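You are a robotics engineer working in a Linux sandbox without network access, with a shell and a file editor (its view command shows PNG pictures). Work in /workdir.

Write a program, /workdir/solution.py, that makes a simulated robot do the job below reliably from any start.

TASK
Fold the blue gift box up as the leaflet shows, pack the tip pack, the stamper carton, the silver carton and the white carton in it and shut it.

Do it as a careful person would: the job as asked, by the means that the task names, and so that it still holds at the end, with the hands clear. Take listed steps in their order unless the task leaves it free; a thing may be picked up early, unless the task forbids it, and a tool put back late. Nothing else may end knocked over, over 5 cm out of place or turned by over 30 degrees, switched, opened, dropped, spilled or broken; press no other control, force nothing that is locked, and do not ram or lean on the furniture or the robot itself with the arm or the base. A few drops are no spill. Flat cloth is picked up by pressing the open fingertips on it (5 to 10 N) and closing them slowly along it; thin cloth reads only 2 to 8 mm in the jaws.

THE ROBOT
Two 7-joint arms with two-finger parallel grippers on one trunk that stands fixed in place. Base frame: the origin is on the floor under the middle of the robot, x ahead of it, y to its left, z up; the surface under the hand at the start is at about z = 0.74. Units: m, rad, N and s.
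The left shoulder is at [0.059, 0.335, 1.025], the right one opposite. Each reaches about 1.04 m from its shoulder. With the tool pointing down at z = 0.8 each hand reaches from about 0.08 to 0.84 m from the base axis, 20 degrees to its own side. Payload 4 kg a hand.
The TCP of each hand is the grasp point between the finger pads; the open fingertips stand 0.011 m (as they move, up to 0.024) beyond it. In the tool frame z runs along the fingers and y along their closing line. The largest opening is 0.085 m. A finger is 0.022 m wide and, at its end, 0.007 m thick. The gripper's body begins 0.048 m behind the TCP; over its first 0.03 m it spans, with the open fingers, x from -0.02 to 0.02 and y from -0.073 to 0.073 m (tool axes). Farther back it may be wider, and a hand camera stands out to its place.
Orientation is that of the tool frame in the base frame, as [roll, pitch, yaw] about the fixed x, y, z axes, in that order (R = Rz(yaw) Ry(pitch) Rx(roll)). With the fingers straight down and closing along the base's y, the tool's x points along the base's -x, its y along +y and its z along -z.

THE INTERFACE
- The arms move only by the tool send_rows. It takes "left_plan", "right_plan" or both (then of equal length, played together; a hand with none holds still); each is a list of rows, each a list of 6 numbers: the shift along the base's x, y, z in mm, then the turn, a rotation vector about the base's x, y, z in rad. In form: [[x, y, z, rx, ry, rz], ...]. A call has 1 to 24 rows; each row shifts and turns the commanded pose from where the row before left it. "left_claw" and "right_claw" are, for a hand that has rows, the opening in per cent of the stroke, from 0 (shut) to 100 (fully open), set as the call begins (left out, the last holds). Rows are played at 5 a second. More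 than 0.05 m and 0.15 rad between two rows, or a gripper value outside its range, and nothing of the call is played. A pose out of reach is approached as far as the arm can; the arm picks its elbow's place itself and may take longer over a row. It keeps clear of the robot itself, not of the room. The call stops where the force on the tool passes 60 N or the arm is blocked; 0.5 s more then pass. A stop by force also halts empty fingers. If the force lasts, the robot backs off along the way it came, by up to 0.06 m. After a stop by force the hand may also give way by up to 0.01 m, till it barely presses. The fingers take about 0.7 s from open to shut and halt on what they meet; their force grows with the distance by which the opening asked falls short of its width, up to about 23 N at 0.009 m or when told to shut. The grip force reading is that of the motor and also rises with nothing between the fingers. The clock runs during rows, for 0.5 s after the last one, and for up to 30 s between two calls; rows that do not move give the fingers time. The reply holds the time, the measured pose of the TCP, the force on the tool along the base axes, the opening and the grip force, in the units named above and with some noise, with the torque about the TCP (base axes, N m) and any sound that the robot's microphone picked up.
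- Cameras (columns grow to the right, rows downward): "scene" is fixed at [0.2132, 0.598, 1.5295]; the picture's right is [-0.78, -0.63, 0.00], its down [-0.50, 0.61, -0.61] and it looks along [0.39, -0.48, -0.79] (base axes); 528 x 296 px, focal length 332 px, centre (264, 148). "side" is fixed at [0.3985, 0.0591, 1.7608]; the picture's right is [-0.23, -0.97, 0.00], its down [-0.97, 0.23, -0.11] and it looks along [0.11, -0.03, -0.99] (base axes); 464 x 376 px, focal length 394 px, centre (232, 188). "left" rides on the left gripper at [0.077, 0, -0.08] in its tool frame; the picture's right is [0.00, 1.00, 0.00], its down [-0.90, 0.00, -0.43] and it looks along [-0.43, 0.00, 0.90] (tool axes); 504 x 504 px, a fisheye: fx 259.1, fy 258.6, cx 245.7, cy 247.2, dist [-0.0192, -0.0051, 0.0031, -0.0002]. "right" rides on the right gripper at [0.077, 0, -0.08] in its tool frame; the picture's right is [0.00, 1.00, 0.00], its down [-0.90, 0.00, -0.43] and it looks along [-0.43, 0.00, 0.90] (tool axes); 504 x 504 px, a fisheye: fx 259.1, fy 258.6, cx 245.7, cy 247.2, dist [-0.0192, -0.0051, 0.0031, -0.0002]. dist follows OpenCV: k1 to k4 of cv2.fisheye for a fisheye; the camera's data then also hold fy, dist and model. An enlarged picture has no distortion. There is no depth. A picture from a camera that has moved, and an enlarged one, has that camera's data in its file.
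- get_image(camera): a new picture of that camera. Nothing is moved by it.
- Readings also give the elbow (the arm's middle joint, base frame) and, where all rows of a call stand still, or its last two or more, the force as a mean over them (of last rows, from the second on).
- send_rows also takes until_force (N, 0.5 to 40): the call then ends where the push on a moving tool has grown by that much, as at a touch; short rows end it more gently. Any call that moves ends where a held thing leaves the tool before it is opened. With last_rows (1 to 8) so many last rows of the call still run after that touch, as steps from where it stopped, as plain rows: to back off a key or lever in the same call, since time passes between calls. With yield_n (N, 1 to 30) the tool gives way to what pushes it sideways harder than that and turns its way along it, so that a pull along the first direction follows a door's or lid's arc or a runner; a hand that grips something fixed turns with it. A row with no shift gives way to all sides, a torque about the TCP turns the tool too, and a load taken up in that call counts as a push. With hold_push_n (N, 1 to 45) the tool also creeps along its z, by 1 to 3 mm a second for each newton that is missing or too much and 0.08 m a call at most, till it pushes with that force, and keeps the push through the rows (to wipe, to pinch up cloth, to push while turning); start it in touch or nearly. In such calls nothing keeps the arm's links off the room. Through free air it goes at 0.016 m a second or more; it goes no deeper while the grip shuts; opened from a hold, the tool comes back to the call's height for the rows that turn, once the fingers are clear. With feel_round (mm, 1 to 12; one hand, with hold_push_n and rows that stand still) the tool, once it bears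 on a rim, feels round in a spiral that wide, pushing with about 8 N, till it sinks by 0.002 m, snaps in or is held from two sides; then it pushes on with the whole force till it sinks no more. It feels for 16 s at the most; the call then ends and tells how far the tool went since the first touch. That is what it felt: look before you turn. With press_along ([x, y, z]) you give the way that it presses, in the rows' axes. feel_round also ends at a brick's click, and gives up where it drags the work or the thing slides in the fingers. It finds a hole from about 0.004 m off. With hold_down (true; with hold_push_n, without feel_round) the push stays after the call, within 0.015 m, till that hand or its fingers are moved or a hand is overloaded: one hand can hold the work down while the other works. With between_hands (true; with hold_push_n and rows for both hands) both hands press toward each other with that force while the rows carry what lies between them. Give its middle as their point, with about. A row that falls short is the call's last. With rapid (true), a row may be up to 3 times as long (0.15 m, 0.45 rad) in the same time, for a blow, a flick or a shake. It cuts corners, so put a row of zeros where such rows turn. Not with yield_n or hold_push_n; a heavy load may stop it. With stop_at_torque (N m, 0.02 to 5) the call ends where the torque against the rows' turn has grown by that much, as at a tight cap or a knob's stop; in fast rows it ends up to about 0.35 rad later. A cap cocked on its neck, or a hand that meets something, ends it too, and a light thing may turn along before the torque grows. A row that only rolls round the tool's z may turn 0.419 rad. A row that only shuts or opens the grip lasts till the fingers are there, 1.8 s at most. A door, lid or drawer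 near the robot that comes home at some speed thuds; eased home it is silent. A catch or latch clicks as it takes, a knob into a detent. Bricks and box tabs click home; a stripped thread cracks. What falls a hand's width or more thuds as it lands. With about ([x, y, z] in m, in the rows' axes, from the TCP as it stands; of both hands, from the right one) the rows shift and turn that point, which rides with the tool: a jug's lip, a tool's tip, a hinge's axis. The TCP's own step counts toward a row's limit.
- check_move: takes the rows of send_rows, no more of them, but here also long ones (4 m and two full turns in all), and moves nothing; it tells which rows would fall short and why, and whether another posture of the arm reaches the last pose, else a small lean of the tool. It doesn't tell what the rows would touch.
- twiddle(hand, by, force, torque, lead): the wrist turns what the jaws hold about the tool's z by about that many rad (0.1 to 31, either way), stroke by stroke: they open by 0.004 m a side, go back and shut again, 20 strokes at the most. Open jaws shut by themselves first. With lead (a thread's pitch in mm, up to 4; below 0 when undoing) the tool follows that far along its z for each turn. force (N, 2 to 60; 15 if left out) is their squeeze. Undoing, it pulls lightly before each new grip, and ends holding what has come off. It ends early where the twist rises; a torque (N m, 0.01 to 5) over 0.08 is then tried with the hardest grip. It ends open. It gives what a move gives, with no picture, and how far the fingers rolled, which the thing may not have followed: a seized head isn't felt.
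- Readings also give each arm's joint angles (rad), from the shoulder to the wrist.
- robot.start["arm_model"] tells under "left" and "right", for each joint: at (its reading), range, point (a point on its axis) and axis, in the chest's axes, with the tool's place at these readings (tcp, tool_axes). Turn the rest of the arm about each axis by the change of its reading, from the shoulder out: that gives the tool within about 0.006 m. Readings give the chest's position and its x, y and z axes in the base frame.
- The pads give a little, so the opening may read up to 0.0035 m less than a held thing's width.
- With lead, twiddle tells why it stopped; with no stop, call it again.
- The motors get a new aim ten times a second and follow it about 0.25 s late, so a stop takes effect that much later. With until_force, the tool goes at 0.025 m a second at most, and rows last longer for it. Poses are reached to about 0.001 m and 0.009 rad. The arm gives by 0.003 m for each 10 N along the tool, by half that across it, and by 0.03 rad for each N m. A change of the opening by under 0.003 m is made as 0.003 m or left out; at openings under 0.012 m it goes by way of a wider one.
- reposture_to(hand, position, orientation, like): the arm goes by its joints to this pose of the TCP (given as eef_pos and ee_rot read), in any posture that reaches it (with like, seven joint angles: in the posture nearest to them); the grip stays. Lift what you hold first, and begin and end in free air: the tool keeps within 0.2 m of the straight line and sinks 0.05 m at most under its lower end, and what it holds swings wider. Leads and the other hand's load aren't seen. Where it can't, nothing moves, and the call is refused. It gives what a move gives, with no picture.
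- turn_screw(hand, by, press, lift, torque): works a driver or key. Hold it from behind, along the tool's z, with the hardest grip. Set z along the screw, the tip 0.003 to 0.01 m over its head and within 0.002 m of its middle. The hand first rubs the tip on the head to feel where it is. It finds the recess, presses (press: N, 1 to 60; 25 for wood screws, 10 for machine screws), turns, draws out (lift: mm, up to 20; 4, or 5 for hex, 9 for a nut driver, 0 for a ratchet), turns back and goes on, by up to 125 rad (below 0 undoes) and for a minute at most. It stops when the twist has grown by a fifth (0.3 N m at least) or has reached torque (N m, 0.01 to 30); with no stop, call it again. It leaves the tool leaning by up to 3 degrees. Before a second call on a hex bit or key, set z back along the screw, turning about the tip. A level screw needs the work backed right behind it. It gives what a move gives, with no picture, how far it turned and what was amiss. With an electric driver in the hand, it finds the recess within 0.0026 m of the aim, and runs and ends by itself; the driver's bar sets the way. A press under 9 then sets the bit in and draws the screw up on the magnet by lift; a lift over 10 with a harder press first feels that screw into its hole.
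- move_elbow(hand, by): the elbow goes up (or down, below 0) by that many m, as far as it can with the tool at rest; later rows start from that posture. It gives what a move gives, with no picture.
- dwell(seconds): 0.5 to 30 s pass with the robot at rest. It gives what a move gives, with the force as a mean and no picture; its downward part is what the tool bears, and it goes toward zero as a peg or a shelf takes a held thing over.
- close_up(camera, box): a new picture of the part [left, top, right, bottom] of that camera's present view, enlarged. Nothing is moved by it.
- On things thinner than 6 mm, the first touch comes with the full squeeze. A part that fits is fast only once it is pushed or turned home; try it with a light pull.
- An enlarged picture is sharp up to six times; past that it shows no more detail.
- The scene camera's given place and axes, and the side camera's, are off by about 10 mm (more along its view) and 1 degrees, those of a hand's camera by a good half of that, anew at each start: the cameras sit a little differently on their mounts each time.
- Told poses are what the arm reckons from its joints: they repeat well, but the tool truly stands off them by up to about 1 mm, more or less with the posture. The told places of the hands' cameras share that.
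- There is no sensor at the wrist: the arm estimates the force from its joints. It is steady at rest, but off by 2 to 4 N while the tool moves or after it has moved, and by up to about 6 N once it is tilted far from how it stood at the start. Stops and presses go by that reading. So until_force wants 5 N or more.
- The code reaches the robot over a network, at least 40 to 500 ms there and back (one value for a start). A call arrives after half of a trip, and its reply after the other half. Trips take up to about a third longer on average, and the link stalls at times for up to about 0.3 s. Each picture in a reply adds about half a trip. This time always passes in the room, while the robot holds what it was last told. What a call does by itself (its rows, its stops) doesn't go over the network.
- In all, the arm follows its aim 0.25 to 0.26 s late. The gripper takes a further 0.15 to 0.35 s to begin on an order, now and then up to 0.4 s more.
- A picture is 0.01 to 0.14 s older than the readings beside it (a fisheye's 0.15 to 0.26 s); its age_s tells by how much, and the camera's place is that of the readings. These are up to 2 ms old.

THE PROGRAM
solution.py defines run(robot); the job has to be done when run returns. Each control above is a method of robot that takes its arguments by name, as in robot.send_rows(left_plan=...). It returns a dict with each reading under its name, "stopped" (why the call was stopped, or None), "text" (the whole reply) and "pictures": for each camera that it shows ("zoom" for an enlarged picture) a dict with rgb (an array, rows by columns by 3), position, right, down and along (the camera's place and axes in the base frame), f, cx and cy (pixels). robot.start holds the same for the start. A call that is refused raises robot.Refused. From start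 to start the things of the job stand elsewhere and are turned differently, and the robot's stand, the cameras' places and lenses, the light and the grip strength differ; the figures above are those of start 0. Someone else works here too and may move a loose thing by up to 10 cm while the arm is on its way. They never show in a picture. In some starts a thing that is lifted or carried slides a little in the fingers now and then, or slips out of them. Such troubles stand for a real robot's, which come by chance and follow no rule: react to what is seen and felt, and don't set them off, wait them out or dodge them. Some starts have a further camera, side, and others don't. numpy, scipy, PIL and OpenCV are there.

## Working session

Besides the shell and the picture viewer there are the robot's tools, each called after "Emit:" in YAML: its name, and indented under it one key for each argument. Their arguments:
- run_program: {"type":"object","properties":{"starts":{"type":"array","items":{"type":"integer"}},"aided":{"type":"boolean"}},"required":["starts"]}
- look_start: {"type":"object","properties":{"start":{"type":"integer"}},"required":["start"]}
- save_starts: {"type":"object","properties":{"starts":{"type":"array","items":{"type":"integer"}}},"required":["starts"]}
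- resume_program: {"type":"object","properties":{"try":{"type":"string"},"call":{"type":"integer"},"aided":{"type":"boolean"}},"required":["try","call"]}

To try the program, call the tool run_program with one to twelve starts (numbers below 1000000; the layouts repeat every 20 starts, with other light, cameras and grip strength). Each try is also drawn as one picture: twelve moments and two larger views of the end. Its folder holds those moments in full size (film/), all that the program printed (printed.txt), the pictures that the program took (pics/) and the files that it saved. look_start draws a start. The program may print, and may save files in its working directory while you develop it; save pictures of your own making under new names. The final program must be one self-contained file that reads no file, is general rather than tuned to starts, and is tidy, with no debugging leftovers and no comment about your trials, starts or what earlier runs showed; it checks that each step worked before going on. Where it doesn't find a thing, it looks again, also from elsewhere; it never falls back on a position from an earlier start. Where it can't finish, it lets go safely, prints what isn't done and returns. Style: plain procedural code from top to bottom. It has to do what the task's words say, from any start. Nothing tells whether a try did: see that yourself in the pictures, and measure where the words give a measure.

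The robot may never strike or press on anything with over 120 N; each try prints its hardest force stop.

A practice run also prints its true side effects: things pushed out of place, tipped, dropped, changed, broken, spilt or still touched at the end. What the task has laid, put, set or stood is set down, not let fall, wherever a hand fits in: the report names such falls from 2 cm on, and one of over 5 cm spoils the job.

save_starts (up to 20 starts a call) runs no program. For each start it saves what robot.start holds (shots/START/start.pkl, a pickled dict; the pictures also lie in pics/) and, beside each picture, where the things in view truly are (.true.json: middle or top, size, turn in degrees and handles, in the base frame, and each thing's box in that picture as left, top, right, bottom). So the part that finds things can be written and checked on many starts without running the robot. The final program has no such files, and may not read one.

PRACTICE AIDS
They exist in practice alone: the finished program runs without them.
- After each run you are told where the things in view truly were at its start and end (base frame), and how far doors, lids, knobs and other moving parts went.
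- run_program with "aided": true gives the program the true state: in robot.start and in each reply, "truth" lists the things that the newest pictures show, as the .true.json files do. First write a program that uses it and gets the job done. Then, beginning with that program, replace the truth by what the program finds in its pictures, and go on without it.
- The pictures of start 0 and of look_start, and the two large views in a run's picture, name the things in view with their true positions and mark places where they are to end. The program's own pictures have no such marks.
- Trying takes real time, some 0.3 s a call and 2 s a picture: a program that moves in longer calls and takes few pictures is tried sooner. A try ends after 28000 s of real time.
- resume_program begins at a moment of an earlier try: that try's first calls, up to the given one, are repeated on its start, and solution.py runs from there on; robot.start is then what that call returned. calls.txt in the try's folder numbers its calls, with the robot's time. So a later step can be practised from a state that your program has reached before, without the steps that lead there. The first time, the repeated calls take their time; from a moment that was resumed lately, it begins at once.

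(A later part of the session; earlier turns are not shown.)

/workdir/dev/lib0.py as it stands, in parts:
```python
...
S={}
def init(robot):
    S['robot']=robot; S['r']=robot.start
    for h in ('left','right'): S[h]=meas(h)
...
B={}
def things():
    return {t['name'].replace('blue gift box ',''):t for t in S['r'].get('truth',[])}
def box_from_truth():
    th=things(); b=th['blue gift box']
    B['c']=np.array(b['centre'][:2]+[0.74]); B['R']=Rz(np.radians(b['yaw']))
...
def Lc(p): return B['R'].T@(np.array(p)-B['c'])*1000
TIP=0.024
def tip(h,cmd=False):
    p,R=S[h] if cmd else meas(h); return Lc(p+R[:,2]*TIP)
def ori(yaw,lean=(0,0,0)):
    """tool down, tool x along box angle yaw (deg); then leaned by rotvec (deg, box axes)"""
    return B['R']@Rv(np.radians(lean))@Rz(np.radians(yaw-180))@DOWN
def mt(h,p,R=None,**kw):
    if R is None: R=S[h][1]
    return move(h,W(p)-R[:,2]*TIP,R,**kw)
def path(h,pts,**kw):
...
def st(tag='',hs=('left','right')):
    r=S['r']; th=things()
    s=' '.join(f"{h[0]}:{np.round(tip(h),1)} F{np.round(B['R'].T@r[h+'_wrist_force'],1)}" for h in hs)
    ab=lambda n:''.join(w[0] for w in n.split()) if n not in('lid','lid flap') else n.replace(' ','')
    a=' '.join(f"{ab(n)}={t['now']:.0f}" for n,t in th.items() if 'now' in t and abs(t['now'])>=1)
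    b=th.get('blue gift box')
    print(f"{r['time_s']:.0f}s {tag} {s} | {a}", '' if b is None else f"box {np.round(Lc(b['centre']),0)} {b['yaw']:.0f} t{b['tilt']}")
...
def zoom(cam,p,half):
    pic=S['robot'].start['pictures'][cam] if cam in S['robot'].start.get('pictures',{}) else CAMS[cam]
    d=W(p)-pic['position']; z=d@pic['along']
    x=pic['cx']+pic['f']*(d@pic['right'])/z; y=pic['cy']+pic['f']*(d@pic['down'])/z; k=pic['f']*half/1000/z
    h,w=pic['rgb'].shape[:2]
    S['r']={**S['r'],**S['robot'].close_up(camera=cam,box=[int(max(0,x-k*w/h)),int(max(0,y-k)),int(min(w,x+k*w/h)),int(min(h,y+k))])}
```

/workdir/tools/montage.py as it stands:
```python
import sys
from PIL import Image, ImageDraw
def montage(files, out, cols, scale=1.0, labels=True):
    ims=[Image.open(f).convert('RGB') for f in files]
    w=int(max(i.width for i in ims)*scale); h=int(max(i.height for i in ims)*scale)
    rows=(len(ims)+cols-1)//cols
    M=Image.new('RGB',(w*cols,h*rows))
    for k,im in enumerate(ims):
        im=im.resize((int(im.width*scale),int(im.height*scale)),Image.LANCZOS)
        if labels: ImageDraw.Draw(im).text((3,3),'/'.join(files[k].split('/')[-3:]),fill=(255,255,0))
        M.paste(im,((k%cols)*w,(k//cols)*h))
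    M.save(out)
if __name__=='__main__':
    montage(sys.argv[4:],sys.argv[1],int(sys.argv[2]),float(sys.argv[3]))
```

Emit:
run_program:
  starts: [3]

```text
start 3: the program ran to its end; ended at 28 s after 27 calls; force stops 0; side effects: none; picture: runs/007_start3/film.png
truly, at the start (base frame, m): blue gift box middle [0.437, 0.119, 0.741], turned -67.0 degrees; tip pack middle [0.661, -0.232, 0.756], turned 62.0 degrees; blue gift box inside top [0.439, 0.12, 0.743], turned -67.0 degrees; stamper carton middle [0.595, -0.202, 0.76], turned 65.0 degrees; silver carton middle [0.533, -0.173, 0.759], turned 63.0 degrees; white carton middle [0.475, -0.146, 0.759], turned 64.0 degrees; blue gift box back wall middle [0.521, 0.154, 0.741], turned to -0.0 degrees (shut 90.0, open 0.0); blue gift box left back ear middle [0.48, 0.251, 0.741], turned to 0.0 degrees (shut 90.0, open 0.0); blue gift box left lid wing middle [0.566, 0.275, 0.741], turned to 0.0 degrees (shut 90.0, open 0.0); blue gift box lid middle [0.6, 0.186, 0.741], turned to -0.0 degrees (shut 90.0, open 0.0); cream parts board middle [0.566, -0.188, 0.744], turned 65.0 degrees; blue gift box left side middle [0.397, 0.217, 0.741], turned to -0.0 degrees (shut 90.0, open 0.0); blue gift box right back ear middle [0.561, 0.056, 0.741], turned to 0.0 degrees (shut 90.0, open 0.0); blue gift box right lid wing middle [0.639, 0.1, 0.741], turned to 0.0 degrees (shut 90.0, open 0.0); blue gift box lid flap middle [0.675, 0.217, 0.741], turned to -0.0 degrees (shut 90.0, open 0.0); blue gift box right side middle [0.478, 0.021, 0.741], turned to -0.0 degrees (shut 90.0, open 0.0)
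truly, at the end (base frame, m): blue gift box middle [0.437, 0.119, 0.741], turned -67.0 degrees; tip pack middle [0.661, -0.232, 0.756], turned 62.0 degrees; blue gift box inside top [0.439, 0.12, 0.743], turned -67.0 degrees; stamper carton middle [0.595, -0.202, 0.76], turned 65.0 degrees; silver carton middle [0.533, -0.173, 0.759], turned 63.0 degrees; white carton middle [0.475, -0.146, 0.759], turned 64.0 degrees; blue gift box right front ear middle [0.392, -0.014, 0.741], turned to -0.0 degrees (shut 90.0, open 0.0); blue gift box right side middle [0.478, 0.021, 0.741], turned to -0.0 degrees (shut 90.0, open 0.0); blue gift box back wall middle [0.521, 0.154, 0.741], turned to -0.0 degrees (shut 90.0, open 0.0); blue gift box right back ear middle [0.561, 0.056, 0.741], turned to 0.0 degrees (shut 90.0, open 0.0); blue gift box left side middle [0.397, 0.217, 0.741], turned to -0.0 degrees (shut 90.0, open 0.0); blue gift box front wall middle [0.353, 0.084, 0.741], turned to -0.0 degrees (shut 90.0, open 0.0); blue gift box wall top middle [0.328, 0.074, 0.741], turned to -0.0 degrees (shut 90.0, open 0.0); blue gift box left back ear middle [0.48, 0.251, 0.741], turned to 0.0 degrees (shut 90.0, open 0.0); cream parts board middle [0.566, -0.188, 0.744], turned 65.0 degrees; blue gift box inner wall middle [0.303, 0.063, 0.741], turned to 0.0 degrees (shut 90.0, open 0.0)
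truly, parts that move: blue gift box back wall turns from 90 (shut) to 0 (open) degrees: -0 at the start, -0 to -0 on the way, -0 at the end; blue gift box left back ear turns from 90 (shut) to 0 (open) degrees: 0 at the start, 0 to 0 on the way, 0 at the end; blue gift box left lid wing turns from 90 (shut) to 0 (open) degrees: 0 at the start, 0 to 0 on the way, 0 at the end; blue gift box lid turns from 90 (shut) to 0 (open) degrees: -0 at the start, -0 to -0 on the way, -0 at the end; blue gift box left side turns from 90 (shut) to 0 (open) degrees: -0 at the start, -0 to -0 on the way, -0 at the end; blue gift box right back ear turns from 90 (shut) to 0 (open) degrees: 0 at the start, 0 to 0 on the way, 0 at the end; blue gift box right lid wing turns from 90 (shut) to 0 (open) degrees: 0 at the start, 0 to 0 on the way, 0 at the end; blue gift box lid flap turns from 90 (shut) to 0 (open) degrees: -0 at the start, -0 to -0 on the way, -0 at the end
[ 0.4505 -0.0504  0.9206] [3.142, 0.0, 3.141] 0.0851
[ 0.45   -0.0506  0.9199] [3.14, 0.002, -1.572] 0.0851
[ 0.45   -0.0506  0.9199] [3.14, 0.002, -1.572] 0.0428
[ 0.45   -0.0505  0.9199] [3.14, 0.002, -1.572] 0.0
[ 0.4497 -0.0497  0.9197] [-3.138, 0.0, -3.136] 0.0
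```

```bash
cd /workdir; python3 tools/montage.py view/a.png 4 0.95 $(ls runs/007_start3/pics/*zoom.png)
```

```text
(no output)
```

View /workdir/view/a.png

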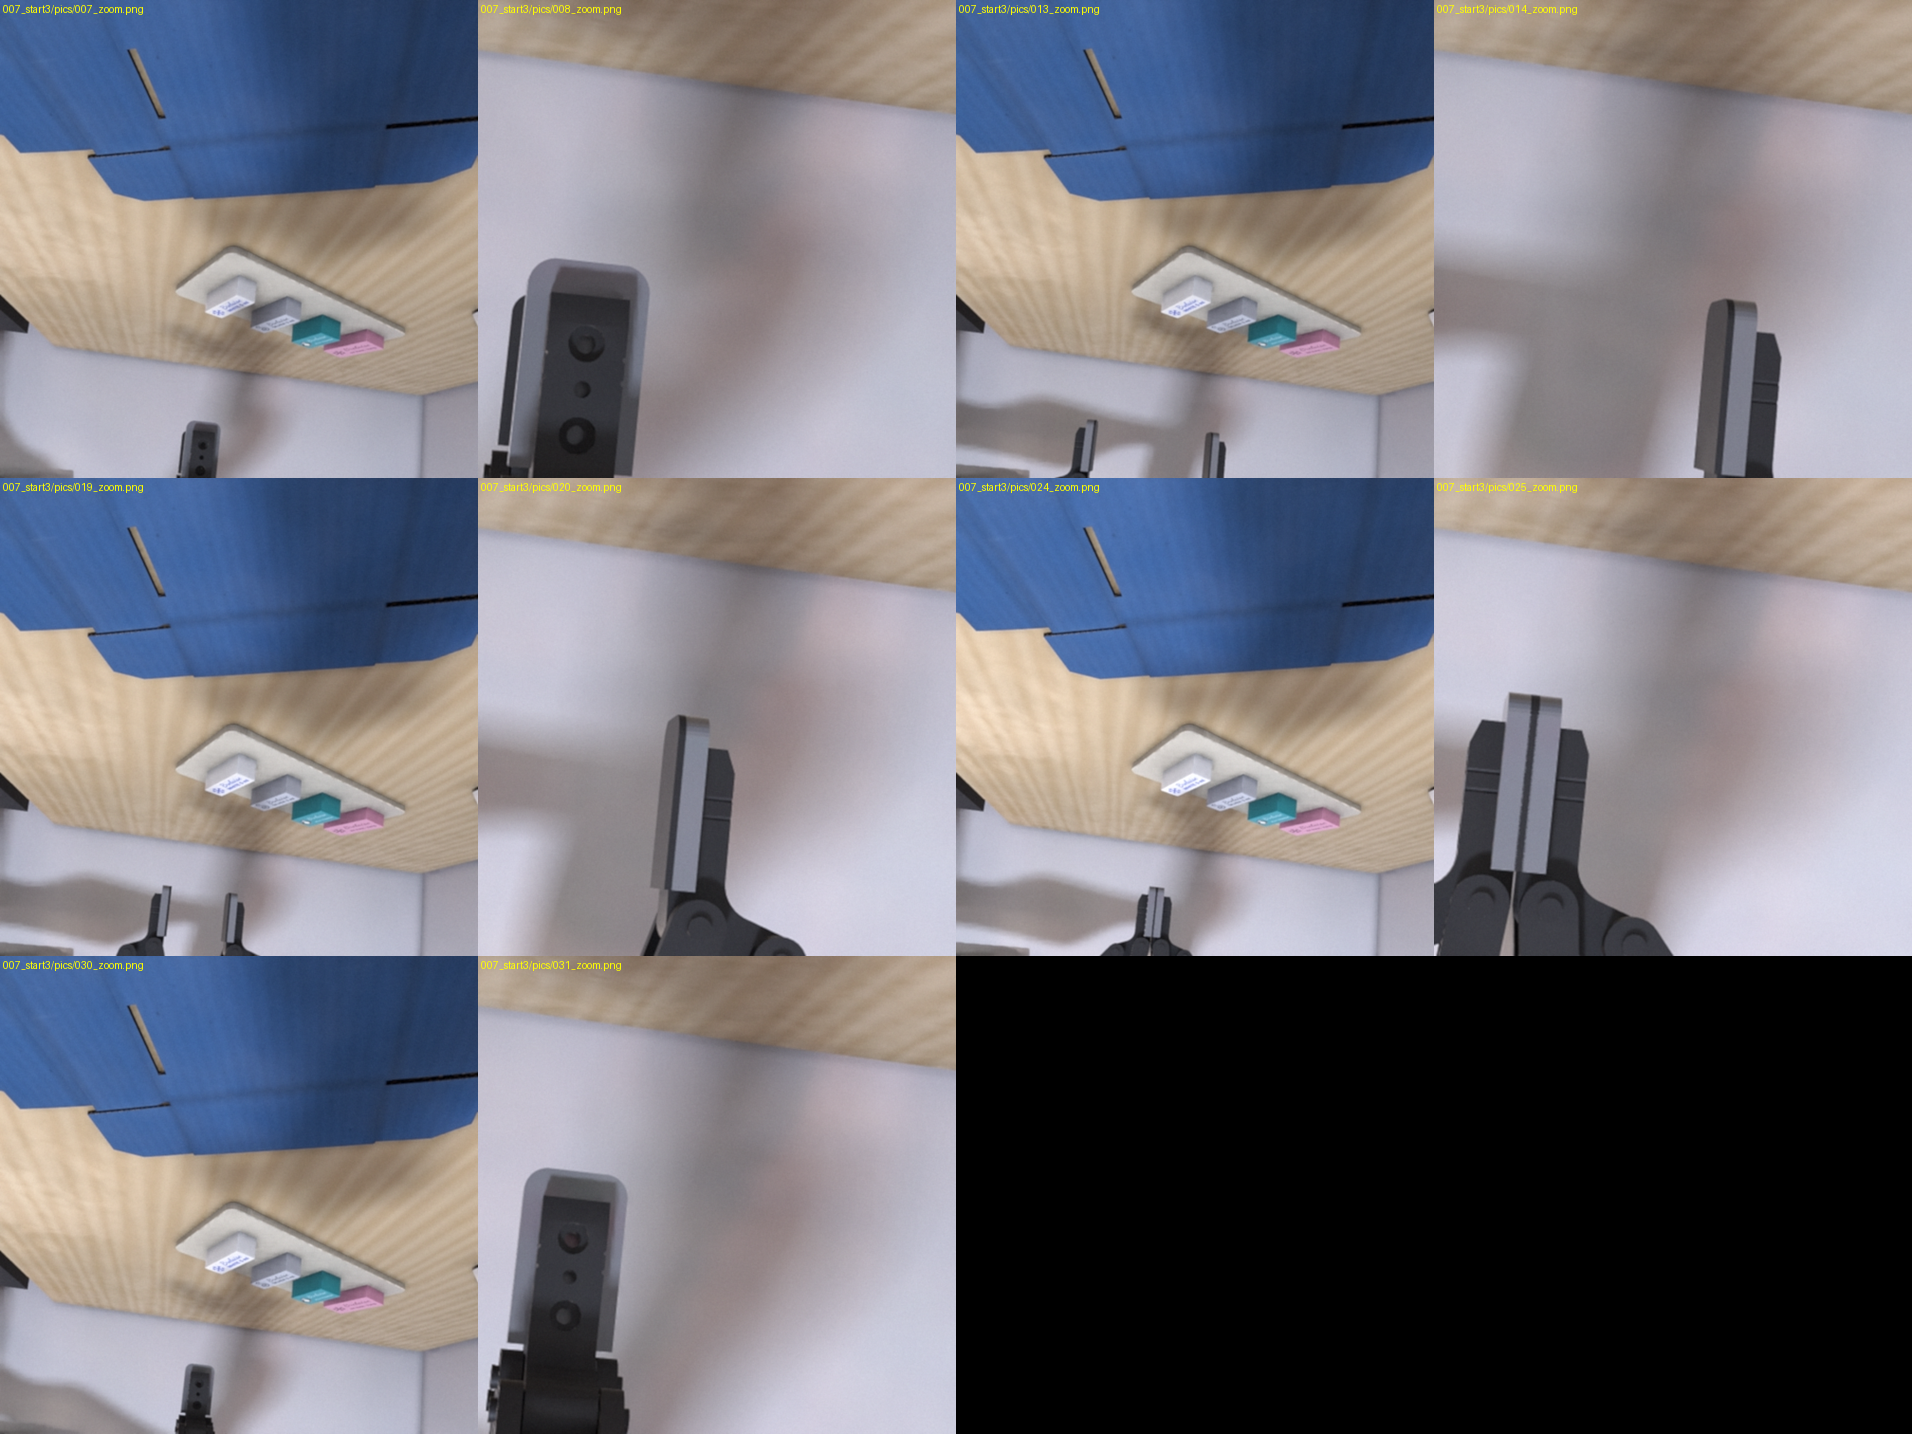

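```bash
cd /workdir
python3 - <<'E'
s=open('/workdir/dev/lib0.py').read()
s=s.replace("TIP=0.024\n","""OFF={'left':np.array([0,0,0.024]),'right':np.array([0,0,0.024])}
def tiplen(g): return 24-(56.5-np.sqrt(56.8**2-(g/2-5.44)**2))
def point(h,gap,side=0): OFF[h]=np.array([0,side*gap/2,tiplen(gap)])/1000
""")
s=s.replace("R[:,2]*TIP","R@OFF[h]")
open('/workdir/dev/lib0.py','w').write(s)
E
cat > dev/e2.py <<'E'
def run(robot):
    init(robot); box_from_truth(); st()
    RL=ori(-90,(0,-20,0))
    RR=ori(-90,(0,3,0))
    mt('left',[-60,90,60],RL,claw=0)
    mt('left',[-60,90,10])
    mt('left',[-60,90,-5],until_force=6)
    S['r']=robot.send_rows(left_plan=[[0]*6]*8,hold_push_n=20,hold_down=True,press_along=[0,0,-1]); st('hold')
    side=np.sign((B['R'].T@RR)[0,1]); point('right',85,side)
    mt('right',[135,0,60],RR,claw=100); mt('right',[135,0,6]); st('pre')
    mt('right',[135,0,-5],until_force=6); st('touch')
    z=tip('right')[2]
    mt('right',[135,0,z+0.5]); st('up')
    mt('right',[125,0,z+0.5],until_force=5,step=0.002); st('edge'); zoom('scene',[60,0,20],110)
    u=tip('right')[0]; r=u-0.7-81.5; print('r',r)
    for a0 in (0,15,30):
        path('right',[[81.5+r*np.cos(a),0,z+0.5+r*np.sin(a)*0.9] for a in np.radians(np.linspace(a0,a0+15,6)[1:])]); zoom('scene',[60,0,20],110); st(f'arc{a0+15}')
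    for a in (45,70,90,110,130,150):
        for k in (1,):
            path('right',[[81.5+38*np.cos(b),0,2+38*np.sin(b)] for b in np.radians(np.linspace(35,a,8))]); zoom('scene',[60,0,20],110); st(f'at{a}',['right'])
            path('right',[[81.5+38*np.cos(b),0,2+38*np.sin(b)] for b in np.radians(np.linspace(a,10,8))]); zoom('scene',[60,0,20],110); st(f'back',['right'])
E
cat dev/lib0.py dev/e2.py > solution.py
```

```text
(no output)
```

Emit:
run_program:
  starts: [3]
  aided: true

```text
start 3: the program ran to its end; ended at 46 s after 40 calls; force stops 0; side effects: gift box back is still touched; picture: runs/008_start3/film.png
truly, at the start (base frame, m): blue gift box middle [0.437, 0.119, 0.741], turned -67.0 degrees; tip pack middle [0.661, -0.232, 0.756], turned 62.0 degrees; blue gift box inside top [0.439, 0.12, 0.743], turned -67.0 degrees; stamper carton middle [0.595, -0.202, 0.76], turned 65.0 degrees; silver carton middle [0.533, -0.173, 0.759], turned 63.0 degrees; white carton middle [0.475, -0.146, 0.759], turned 64.0 degrees; blue gift box back wall middle [0.521, 0.154, 0.741], turned to -0.0 degrees (shut 90.0, open 0.0); blue gift box left back ear middle [0.48, 0.251, 0.741], turned to 0.0 degrees (shut 90.0, open 0.0); blue gift box left lid wing middle [0.566, 0.275, 0.741], turned to 0.0 degrees (shut 90.0, open 0.0); blue gift box lid middle [0.6, 0.186, 0.741], turned to -0.0 degrees (shut 90.0, open 0.0); cream parts board middle [0.566, -0.188, 0.744], turned 65.0 degrees; blue gift box left side middle [0.397, 0.217, 0.741], turned to -0.0 degrees (shut 90.0, open 0.0); blue gift box right back ear middle [0.561, 0.056, 0.741], turned to 0.0 degrees (shut 90.0, open 0.0); blue gift box right lid wing middle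 [0.639, 0.1, 0.741], turned to 0.0 degrees (shut 90.0, open 0.0); blue gift box lid flap middle [0.675, 0.217, 0.741], turned to -0.0 degrees (shut 90.0, open 0.0); blue gift box right side middle [0.478, 0.021, 0.741], turned to -0.0 degrees (shut 90.0, open 0.0)
truly, at the end (base frame, m): blue gift box middle [0.438, 0.119, 0.741], turned -68.0 degrees; tip pack middle [0.661, -0.232, 0.756], turned 62.0 degrees; blue gift box inside top [0.439, 0.119, 0.743], turned -68.0 degrees; stamper carton middle [0.595, -0.202, 0.76], turned 65.0 degrees; silver carton middle [0.533, -0.173, 0.759], turned 63.0 degrees; white carton middle [0.475, -0.146, 0.759], turned 64.0 degrees; blue gift box right side middle [0.478, 0.021, 0.742], turned to 1.2 degrees (shut 90.0, open 0.0); blue gift box left back ear middle [0.481, 0.251, 0.742], turned to 0.3 degrees (shut 90.0, open 0.0); blue gift box back wall middle [0.521, 0.153, 0.741], turned to 0.0 degrees (shut 90.0, open 0.0); blue gift box left lid wing middle [0.567, 0.275, 0.742], turned to 0.2 degrees (shut 90.0, open 0.0); blue gift box right back ear middle [0.561, 0.056, 0.742], turned to 0.0 degrees (shut 90.0, open 0.0); blue gift box right front ear middle [0.392, -0.014, 0.742], turned to -0.0 degrees (shut 90.0, open 0.0); blue gift box left side middle [0.397, 0.216, 0.742], turned to 0.1 degrees (shut 90.0, open 0.0); blue gift box lid middle [0.601, 0.186, 0.742], turned to 0.1 degrees (shut 90.0, open 0.0); blue gift box front wall middle [0.354, 0.084, 0.742], turned to -0.0 degrees (shut 90.0, open 0.0); blue gift box wall top middle [0.328, 0.074, 0.742], turned to -0.0 degrees (shut 90.0, open 0.0)
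truly, parts that move: blue gift box back wall turns from 90 (shut) to 0 (open) degrees: -0 at the start, -0 to -0 on the way, 0 at the end; blue gift box left back ear turns from 90 (shut) to 0 (open) degrees: 0 at the start, 0 to 0.3 on the way, 0.3 at the end; blue gift box left lid wing turns from 90 (shut) to 0 (open) degrees: 0 at the start, 0 to 0.2 on the way, 0.2 at the end; blue gift box lid turns from 90 (shut) to 0 (open) degrees: -0 at the start, -0 to 0.1 on the way, 0.1 at the end; blue gift box left side turns from 90 (shut) to 0 (open) degrees: -0 at the start, -0 to 0.1 on the way, 0.1 at the end; blue gift box right back ear turns from 90 (shut) to 0 (open) degrees: 0 at the start, 0 to 0 on the way, 0 at the end; blue gift box right lid wing turns from 90 (shut) to 0 (open) degrees: 0 at the start, 0 to 0 on the way, 0 at the end; blue gift box lid flap turns from 90 (shut) to 0 (open) degrees: -0 at the start, -0 to -0 on the way, -0 at the end
0s  l:[-49.8  94.7 211.7] F[0. 0. 0.] r:[398.2 -82.  214.6] F[0. 0. 0.] |  box [0. 0. 1.] -67 t0
stopped stopped in row 1 (left hand): the force on the tool changed by as much
6s hold l:[-60.3  90.3   3.1] F[-3.3 -5.4 20. ] r:[398.2 -82.3 214.8] F[ 0.3 -0.   0. ] |  box [0. 0. 1.] -68 t0
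9s pre l:[-60.3  90.4   3.1] F[-3.2 -5.3 20.1] r:[134.5  -0.5   6.1] F[ 0.9 -0.7  0. ] |  box [0. 0. 1.] -68 t0
stopped stopped in row 1 (right hand): the force on the tool changed by as muc
10s touch l:[-60.3  90.4   3.1] F[-3.2 -5.2 20.1] r:[134.7  -0.6   0.5] F[ 1.1 -1.2  1.6] |  box [0. 0. 1.] -68 t0
11s up l:[-60.3  90.5   3.1] F[-3.  -5.1 20. ] r:[135.3   0.3   0.7] F[ 0.7 -1.5  1.1] |  box [0. 0. 1.] -68 t0
13s edge l:[-60.3  90.5   3.1] F[-3.4 -5.1 20.1] r:[128.8  -0.4   0.6] F[ 5.3 -0.8  1.6] |  box [0. 0. 1.] -68 t0
r 46.58403527132589
15s arc15 l:[-60.3  90.5   3.1] F[-3.  -5.  19.9] r:[126.5   0.2  12.2] F[-0.1 -0.5  1.6] | rs=1 box [0. 0. 1.] -68 t0
16s arc30 l:[-60.3  90.5   3.1] F[-3.1 -5.  19.9] r:[121.7  -0.6  21.9] F[ 0.7 -1.5  1. ] | rs=1 box [0. 0. 1.] -68 t0
18s arc45 l:[-60.2  90.6   3.1] F[-3.  -4.9 20. ] r:[114.   -0.3  30.4] F[ 1.1 -1.3  1.4] | rs=1 box [0. 0. 1.] -68 t0
20s at45 r:[108.4  -0.8  29.3] F[ 0.9 -1.5  0.7] | rs=1 box [0. 0. 1.] -68 t0
23s back r:[119.6   0.1   8.1] F[0.7 0.3 1. ] | rs=1 box [0. 0. 1.] -68 t0
25s at70 r:[94.8 -0.3 37.5] F[ 0.4 -0.8 -0.9] | rs=1 box [0. 0. 1.] -68 t0
27s back r:[119.6   0.1   8.7] F[ 1.8 -0.   0.4] | rs=1 box [0. 0. 1.] -68 t0
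30s at90 r:[81.6 -0.9 40. ] F[ 1.1 -1.5 -0.4] | rs=1 box [0. 0. 1.] -68 t0
32s back r:[119.6  -0.3   8.8] F[ 0.7 -0.7  1.1] | rs=1 box [0. 0. 1.] -68 t0
34s at110 r:[68.9 -0.5 37.7] F[ 0.5 -0.4  0.4] | rs=1 box [0. 0. 1.] -68 t0
37s back r:[119.1  -0.6   8.8] F[-0.2 -0.1  1.5] | rs=1 box [0. 1. 1.] -68 t0
39s at130 r:[56.9  0.  30.9] F[ 0.1 -0.1  2. ] | rs=1 box [0. 1. 1.] -68 t0
42s back r:[119.7  -0.3   8.6] F[ 0.1 -1.1  1.7] | rs=1 box [0. 1. 1.] -68 t0
44s at150 r:[48.5 -0.2 20.7] F[ 2.3 -0.3  0.3] | rs=1 box [0. 1. 1.] -68 t0
46s back r:[119.6  -0.5   8.8] F[-0.1 -1.9  0.4] | rs=1 box [0. 1. 1.] -68 t0
```

```bash
cd /workdir; cat runs/008*/printed.txt | head -16; python3 tools/montage.py view/a.png 4 0.9 $(ls runs/008_start3/pics/*zoom.png | head -12)
```

```text
0s  l:[-49.8  94.7 211.7] F[0. 0. 0.] r:[398.2 -82.  214.6] F[0. 0. 0.] |  box [0. 0. 1.] -67 t0
stopped stopped in row 1 (left hand): the force on the tool changed by as much
6s hold l:[-60.3  90.3   3.1] F[-3.3 -5.4 20. ] r:[398.2 -82.3 214.8] F[ 0.3 -0.   0. ] |  box [0. 0. 1.] -68 t0
9s pre l:[-60.3  90.4   3.1] F[-3.2 -5.3 20.1] r:[134.5  -0.5   6.1] F[ 0.9 -0.7  0. ] |  box [0. 0. 1.] -68 t0
stopped stopped in row 1 (right hand): the force on the tool changed by as muc
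10s touch l:[-60.3  90.4   3.1] F[-3.2 -5.2 20.1] r:[134.7  -0.6   0.5] F[ 1.1 -1.2  1.6] |  box [0. 0. 1.] -68 t0
11s up l:[-60.3  90.5   3.1] F[-3.  -5.1 20. ] r:[135.3   0.3   0.7] F[ 0.7 -1.5  1.1] |  box [0. 0. 1.] -68 t0
13s edge l:[-60.3  90.5   3.1] F[-3.4 -5.1 20.1] r:[128.8  -0.4   0.6] F[ 5.3 -0.8  1.6] |  box [0. 0. 1.] -68 t0
r 46.58403527132589
15s arc15 l:[-60.3  90.5   3.1] F[-3.  -5.  19.9] r:[126.5   0.2  12.2] F[-0.1 -0.5  1.6] | rs=1 box [0. 0. 1.] -68 t0
16s arc30 l:[-60.3  90.5   3.1] F[-3.1 -5.  19.9] r:[121.7  -0.6  21.9] F[ 0.7 -1.5  1. ] | rs=1 box [0. 0. 1.] -68 t0
18s arc45 l:[-60.2  90.6   3.1] F[-3.  -4.9 20. ] r:[114.   -0.3  30.4] F[ 1.1 -1.3  1.4] | rs=1 box [0. 0. 1.] -68 t0
20s at45 r:[108.4  -0.8  29.3] F[ 0.9 -1.5  0.7] | rs=1 box [0. 0. 1.] -68 t0
23s back r:[119.6   0.1   8.1] F[0.7 0.3 1. ] | rs=1 box [0. 0. 1.] -68 t0
25s at70 r:[94.8 -0.3 37.5] F[ 0.4 -0.8 -0.9] | rs=1 box [0. 0. 1.] -68 t0
27s back r:[119.6   0.1   8.7] F[ 1.8 -0.   0.4] | rs=1 box [0. 0. 1.] -68 t0
```

View /workdir/view/a.png

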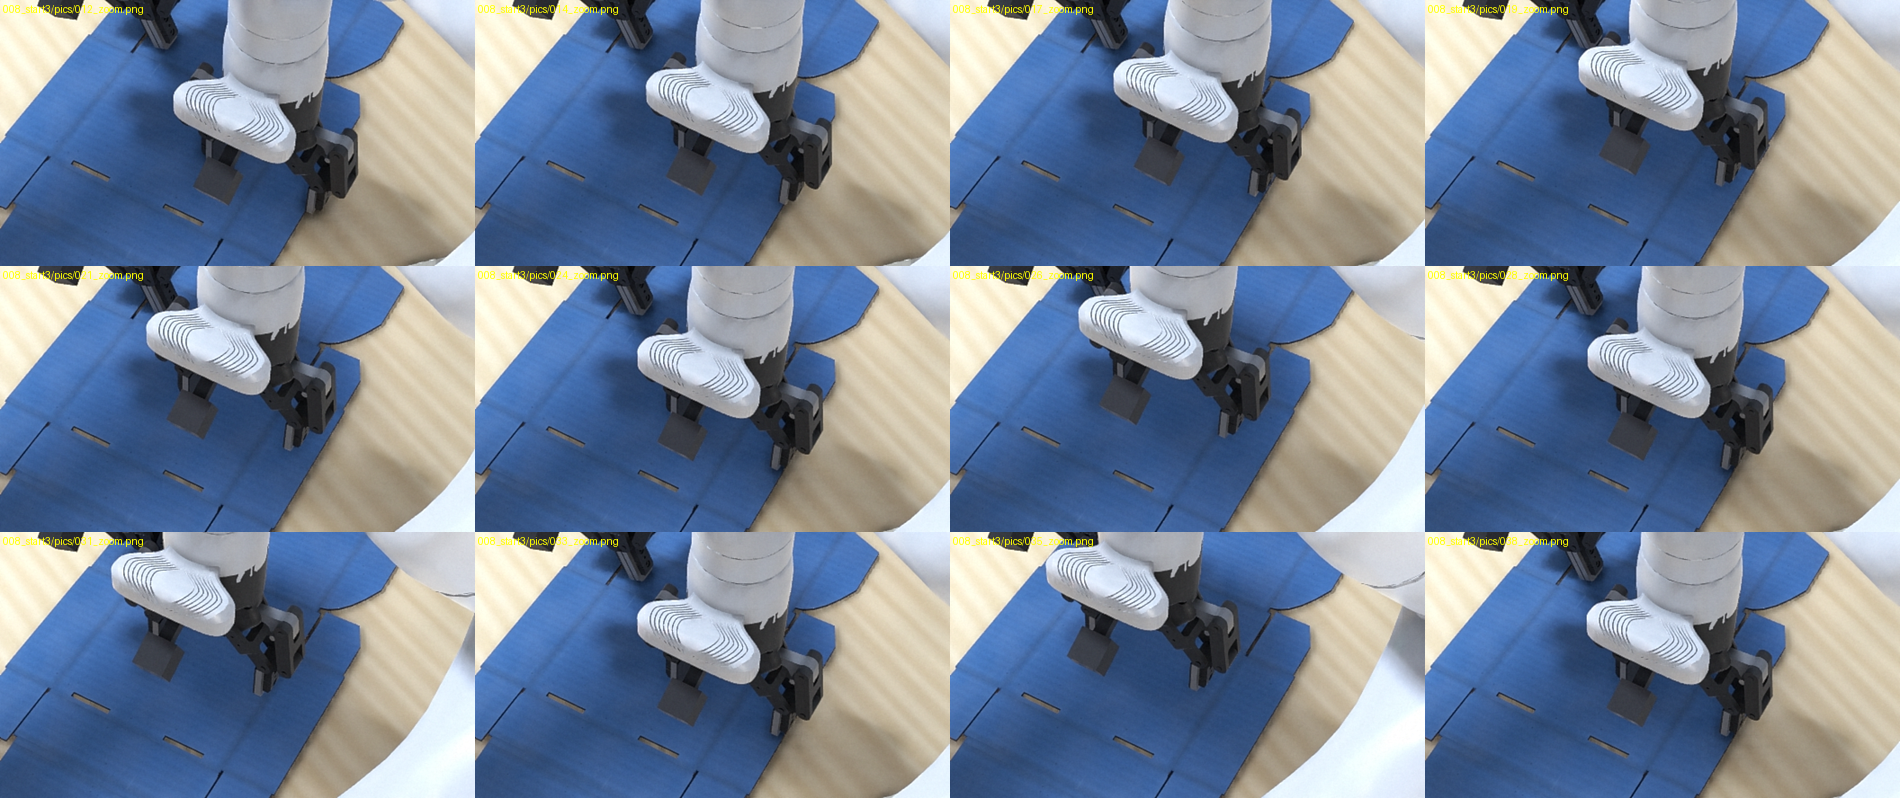

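```bash
cd /workdir; sed -i "s/{t\['now'\]:.0f}/{t['now']:.1f}/; s/abs(t\['now'\])>=1/abs(t['now'])>=0.6/" dev/lib0.py; cat > dev/e2.py <<'E'
def run(robot):
    init(robot); box_from_truth(); st()
    RL=ori(-90,(0,-20,0))
    RR=ori(-90,(0,3,0))
    mt('left',[-60,0,60],ori(-90,(0,-30,0)),claw=0)
    mt('left',[-60,0,10])
    mt('left',[-60,0,-5],until_force=6)
    S['r']=robot.send_rows(left_plan=[[0]*6]*8,hold_push_n=30,hold_down=True,press_along=[0,0,-1]); st('hold')
    side=np.sign((B['R'].T@RR)[0,1]); point('right',85,side)
    for pre in (1.0,2.0):
        mt('right',[135,0,60],RR,claw=100); mt('right',[135,0,6])
        mt('right',[135,0,-5],until_force=6); st('touch',['right'])
        z=tip('right')[2]
        mt('right',[135,0,z])
        mt('right',[125,0,z],until_force=5,step=0.002); zoom('scene',[60,0,20],110);st('edge',['right'])
        u=tip('right')[0]; r=u-pre-81.5; print('r',r)
        for a in np.radians([0,2,4,6,8,11,14,18,22,27,32,40]):
            mt('right',[81.5+r*np.cos(a),0,z+r*np.sin(a)]); st(f'{np.degrees(a):.0f}',['right'])
        mt('right',[135,0,60]); st('rel')
E
cat dev/lib0.py dev/e2.py > solution.py
```

```text
(no output)
```

Emit:
run_program:
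  starts: [3]
  aided: true

```text
start 3: the program ran to its end; ended at 41 s after 42 calls; force stops 0; side effects: gift box is still touched; picture: runs/009_start3/film.png
truly, at the start (base frame, m): blue gift box middle [0.437, 0.119, 0.741], turned -67.0 degrees; tip pack middle [0.661, -0.232, 0.756], turned 62.0 degrees; blue gift box inside top [0.439, 0.12, 0.743], turned -67.0 degrees; stamper carton middle [0.595, -0.202, 0.76], turned 65.0 degrees; silver carton middle [0.533, -0.173, 0.759], turned 63.0 degrees; white carton middle [0.475, -0.146, 0.759], turned 64.0 degrees; blue gift box back wall middle [0.521, 0.154, 0.741], turned to -0.0 degrees (shut 90.0, open 0.0); blue gift box left back ear middle [0.48, 0.251, 0.741], turned to 0.0 degrees (shut 90.0, open 0.0); blue gift box left lid wing middle [0.566, 0.275, 0.741], turned to 0.0 degrees (shut 90.0, open 0.0); blue gift box lid middle [0.6, 0.186, 0.741], turned to -0.0 degrees (shut 90.0, open 0.0); cream parts board middle [0.566, -0.188, 0.744], turned 65.0 degrees; blue gift box left side middle [0.397, 0.217, 0.741], turned to -0.0 degrees (shut 90.0, open 0.0); blue gift box right back ear middle [0.561, 0.056, 0.741], turned to 0.0 degrees (shut 90.0, open 0.0); blue gift box right lid wing middle [0.639, 0.1, 0.741], turned to 0.0 degrees (shut 90.0, open 0.0); blue gift box lid flap middle [0.675, 0.217, 0.741], turned to -0.0 degrees (shut 90.0, open 0.0); blue gift box right side middle [0.478, 0.021, 0.741], turned to -0.0 degrees (shut 90.0, open 0.0)
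truly, at the end (base frame, m): blue gift box middle [0.438, 0.118, 0.741], turned -67.0 degrees; tip pack middle [0.661, -0.232, 0.756], turned 62.0 degrees; blue gift box inside top [0.439, 0.119, 0.743], turned -67.0 degrees; stamper carton middle [0.595, -0.202, 0.76], turned 65.0 degrees; silver carton middle [0.533, -0.173, 0.759], turned 63.0 degrees; white carton middle [0.475, -0.146, 0.759], turned 64.0 degrees; blue gift box left side middle [0.397, 0.216, 0.741], turned to 0.1 degrees (shut 90.0, open 0.0); blue gift box right side middle [0.478, 0.02, 0.742], turned to -0.0 degrees (shut 90.0, open 0.0); blue gift box left back ear middle [0.481, 0.25, 0.742], turned to 0.1 degrees (shut 90.0, open 0.0); blue gift box left front ear middle [0.312, 0.18, 0.742], turned to 0.0 degrees (shut 90.0, open 0.0); blue gift box right back ear middle [0.562, 0.055, 0.741], turned to 0.0 degrees (shut 90.0, open 0.0); blue gift box right front ear middle [0.393, -0.015, 0.742], turned to -0.0 degrees (shut 90.0, open 0.0); blue gift box front wall middle [0.354, 0.083, 0.742], turned to 0.0 degrees (shut 90.0, open 0.0); blue gift box back wall middle [0.522, 0.153, 0.741], turned to 0.1 degrees (shut 90.0, open 0.0); blue gift box wall top middle [0.329, 0.073, 0.742], turned to -0.0 degrees (shut 90.0, open 0.0); blue gift box inner wall middle [0.304, 0.062, 0.742], turned to -0.0 degrees (shut 90.0, open 0.0)
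truly, parts that move: blue gift box back wall turns from 90 (shut) to 0 (open) degrees: -0 at the start, -0 to 0.1 on the way, 0.1 at the end; blue gift box left back ear turns from 90 (shut) to 0 (open) degrees: 0 at the start, 0 to 0.1 on the way, 0.1 at the end; blue gift box left lid wing turns from 90 (shut) to 0 (open) degrees: 0 at the start, 0 to 0 on the way, 0 at the end; blue gift box lid turns from 90 (shut) to 0 (open) degrees: -0 at the start, -0 to -0 on the way, -0 at the end; blue gift box left side turns from 90 (shut) to 0 (open) degrees: -0 at the start, -0 to 0.1 on the way, 0.1 at the end; blue gift box right back ear turns from 90 (shut) to 0 (open) degrees: 0 at the start, 0 to 0 on the way, 0 at the end; blue gift box right lid wing turns from 90 (shut) to 0 (open) degrees: 0 at the start, 0 to 0 on the way, 0 at the end; blue gift box lid flap turns from 90 (shut) to 0 (open) degrees: -0 at the start, -0 to -0 on the way, -0 at the end
e force on the tool changed by as muc
14s edge r:[129.6  -0.4   0.4] F[ 2.1 -1.2  0.1] |  box [1. 1. 1.] -67 t0
r 47.08791845435553
14s 0 r:[129.6  -0.4   0.6] F[ 3.5 -1.5  0.2] |  box [1. 1. 1.] -67 t0
15s 2 r:[129.8  -0.3   1.2] F[ 3.4 -1.2 -0.3] | rs=0.9 box [1. 1. 1.] -67 t0
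16s 4 r:[129.5  -0.6   2.7] F[ 3.6 -1.  -0.9] | rs=2.8 box [1. 1. 1.] -67 t0
17s 6 r:[129.4  -0.7   4.1] F[ 3.5 -0.8 -1.2] | rs=4.4 box [1. 1. 1.] -67 t0
18s 8 r:[127.7  -0.5   6.5] F[ 1.5 -1.4  0.7] | rs=0.7 box [1. 1. 1.] -67 t0
19s 11 r:[127.2   0.2   9. ] F[ 1.3 -1.5  0.6] | rs=0.7 box [1. 1. 1.] -67 t0
19s 14 r:[127.2  -0.1  11.4] F[ 1.6 -1.3  0.5] | rs=0.7 box [1. 1. 1.] -67 t0
20s 18 r:[125.6  -0.3  15.2] F[ 0.7 -1.3  0.7] | rs=0.7 box [1. 1. 1.] -67 t0
21s 22 r:[125.3   0.   17.7] F[ 0.3 -1.2  0.5] | rs=0.7 box [1. 1. 1.] -67 t0
22s 27 r:[123.6  -0.2  21.7] F[ 0.9 -1.   0.6] | rs=0.7 box [1. 1. 1.] -67 t0
23s 32 r:[121.1  -0.1  25.2] F[ 0.9 -0.6  0.8] | rs=0.7 box [1. 1. 1.] -67 t0
23s 40 r:[117.2  -0.   30.7] F[ 1.2 -1.8  0.6] | rs=0.7 box [1. 1. 1.] -67 t0
24s rel l:[-59.9   0.4   3.5] F[-6.1 -3.8 29.8] r:[134.9  -0.4  59.6] F[ 1.4 -0.2  0.2] | rs=0.7 box [1. 1. 1.] -67 t0
stopped stopped in row 1 (right hand): the force on the tool changed by as muc
27s touch r:[134.2  -0.3   0.5] F[1.2 0.1 1.3] | rs=0.7 box [1. 1. 1.] -67 t0
stopped stopped in row 6 (right hand): the force on the tool changed by as muc
30s edge r:[130.1  -0.1   0.5] F[ 2.5 -0.1 -0.8] |  box [1. 1. 1.] -67 t0
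r 46.608195975439855
31s 0 r:[130.   -0.1   0.5] F[4.9 0.2 0.6] |  box [1. 1. 1.] -67 t0
32s 2 r:[130.   -0.1   1.4] F[ 4.7  0.6 -1.4] | rs=1.3 box [1. 1. 1.] -67 t0
33s 4 r:[129.9  -0.3   2.4] F[ 4.8  0.7 -1.6] | rs=2.8 box [1. 1. 1.] -67 t0
34s 6 r:[129.7  -0.2   4.1] F[ 5.   0.8 -2. ] | rs=4.8 box [1. 1. 1.] -67 t0
34s 8 r:[129.5  -0.3   5.2] F[ 5.6 -0.5 -2.4] | rs=6.0 box [1. 1. 1.] -67 t0
35s 11 r:[129.4  -0.1   7. ] F[ 5.6 -0.3 -2.3] | rs=8.1 box [1. 1. 1.] -67 t0
36s 14 r:[126.4  -0.2  11. ] F[ 1.  -0.4 -0.1] |  box [1. 1. 1.] -67 t0
37s 18 r:[124.7   0.2  13.8] F[ 0.8 -0.5 -0.3] |  box [1. 1. 1.] -67 t0
38s 22 r:[124.9  -0.1  17.6] F[ 0.5  0.1 -0.1] |  box [1. 1. 1.] -67 t0
38s 27 r:[121.9  -0.5  20.8] F[0.2 0.5 0.8] |  box [1. 1. 1.] -67 t0
39s 32 r:[120.5  -0.2  24.5] F[0.3 0.4 1.2] |  box [1. 1. 1.] -67 t0
40s 40 r:[116.5  -0.1  30.2] F[ 0.8 -0.1  0.5] |  box [1. 1. 1.] -67 t0
41s rel l:[-59.7   0.6   3.5] F[-5.5 -3.7 29.7] r:[134.9   0.3  59.6] F[-0.1 -0.9  0.7] |  box [1. 1. 1.] -67 t0
```

```bash
cd /workdir; cat > dev/e2.py <<'E'
def run(robot):
    init(robot); box_from_truth(); st()
    mt('left',[-60,0,60],ori(-90,(0,-30,0)),claw=0)
    mt('left',[-60,0,10])
    mt('left',[-60,0,-5],until_force=6)
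    S['r']=robot.send_rows(left_plan=[[0]*6]*8,hold_push_n=30,hold_down=True,press_along=[0,0,-1]); st('hold')
    for pre,tl in ((4,3),(4,8),(6,8)):
        RR=ori(-90,(0,tl,0))
        side=np.sign((B['R'].T@RR)[0,1]); point('right',85,side)
        mt('right',[135,0,60],RR,claw=100); mt('right',[135,0,6])
        mt('right',[135,0,-5],until_force=6); st('touch',['right'])
        z=tip('right')[2]
        mt('right',[135,0,z-0.5])
        mt('right',[130-pre,0,z-0.5],step=0.003); zoom('scene',[60,0,20],110);st('edge',['right'])
        r=48; a0=0
        for a1 in (10,20,30,45):
            path('right',[[82+r*np.cos(a)-pre*(1 if a<0.35 else max(0.3,1-(a-0.35)*2)),0,z-0.5+r*np.sin(a)] for a in np.radians(np.linspace(a0,a1,4)[1:])]); st(f'{a1}',['right']); a0=a1
        if things()['right side']['now']>30: break
        mt('right',[135,0,60]); st('rel')
    zoom('scene',[60,0,20],110)
    arc=lambda a,b,r=40:path('right',[[81.5+r*np.cos(b)+1.5*np.sin(b),0,1.5+r*np.sin(b)] for b in np.radians(np.linspace(a,b,8))])
    path('right',[[110,0,34],[104,0,36]]);st('60')
    for a in (60,75,90,110,130,150):
        arc(55,a); st(f'at{a}',['right'])
        arc(a,a-50); zoom('scene',[60,0,20],110); st(f'back',['right'])
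E
cat dev/lib0.py dev/e2.py > solution.py
```

```text
(no output)
```

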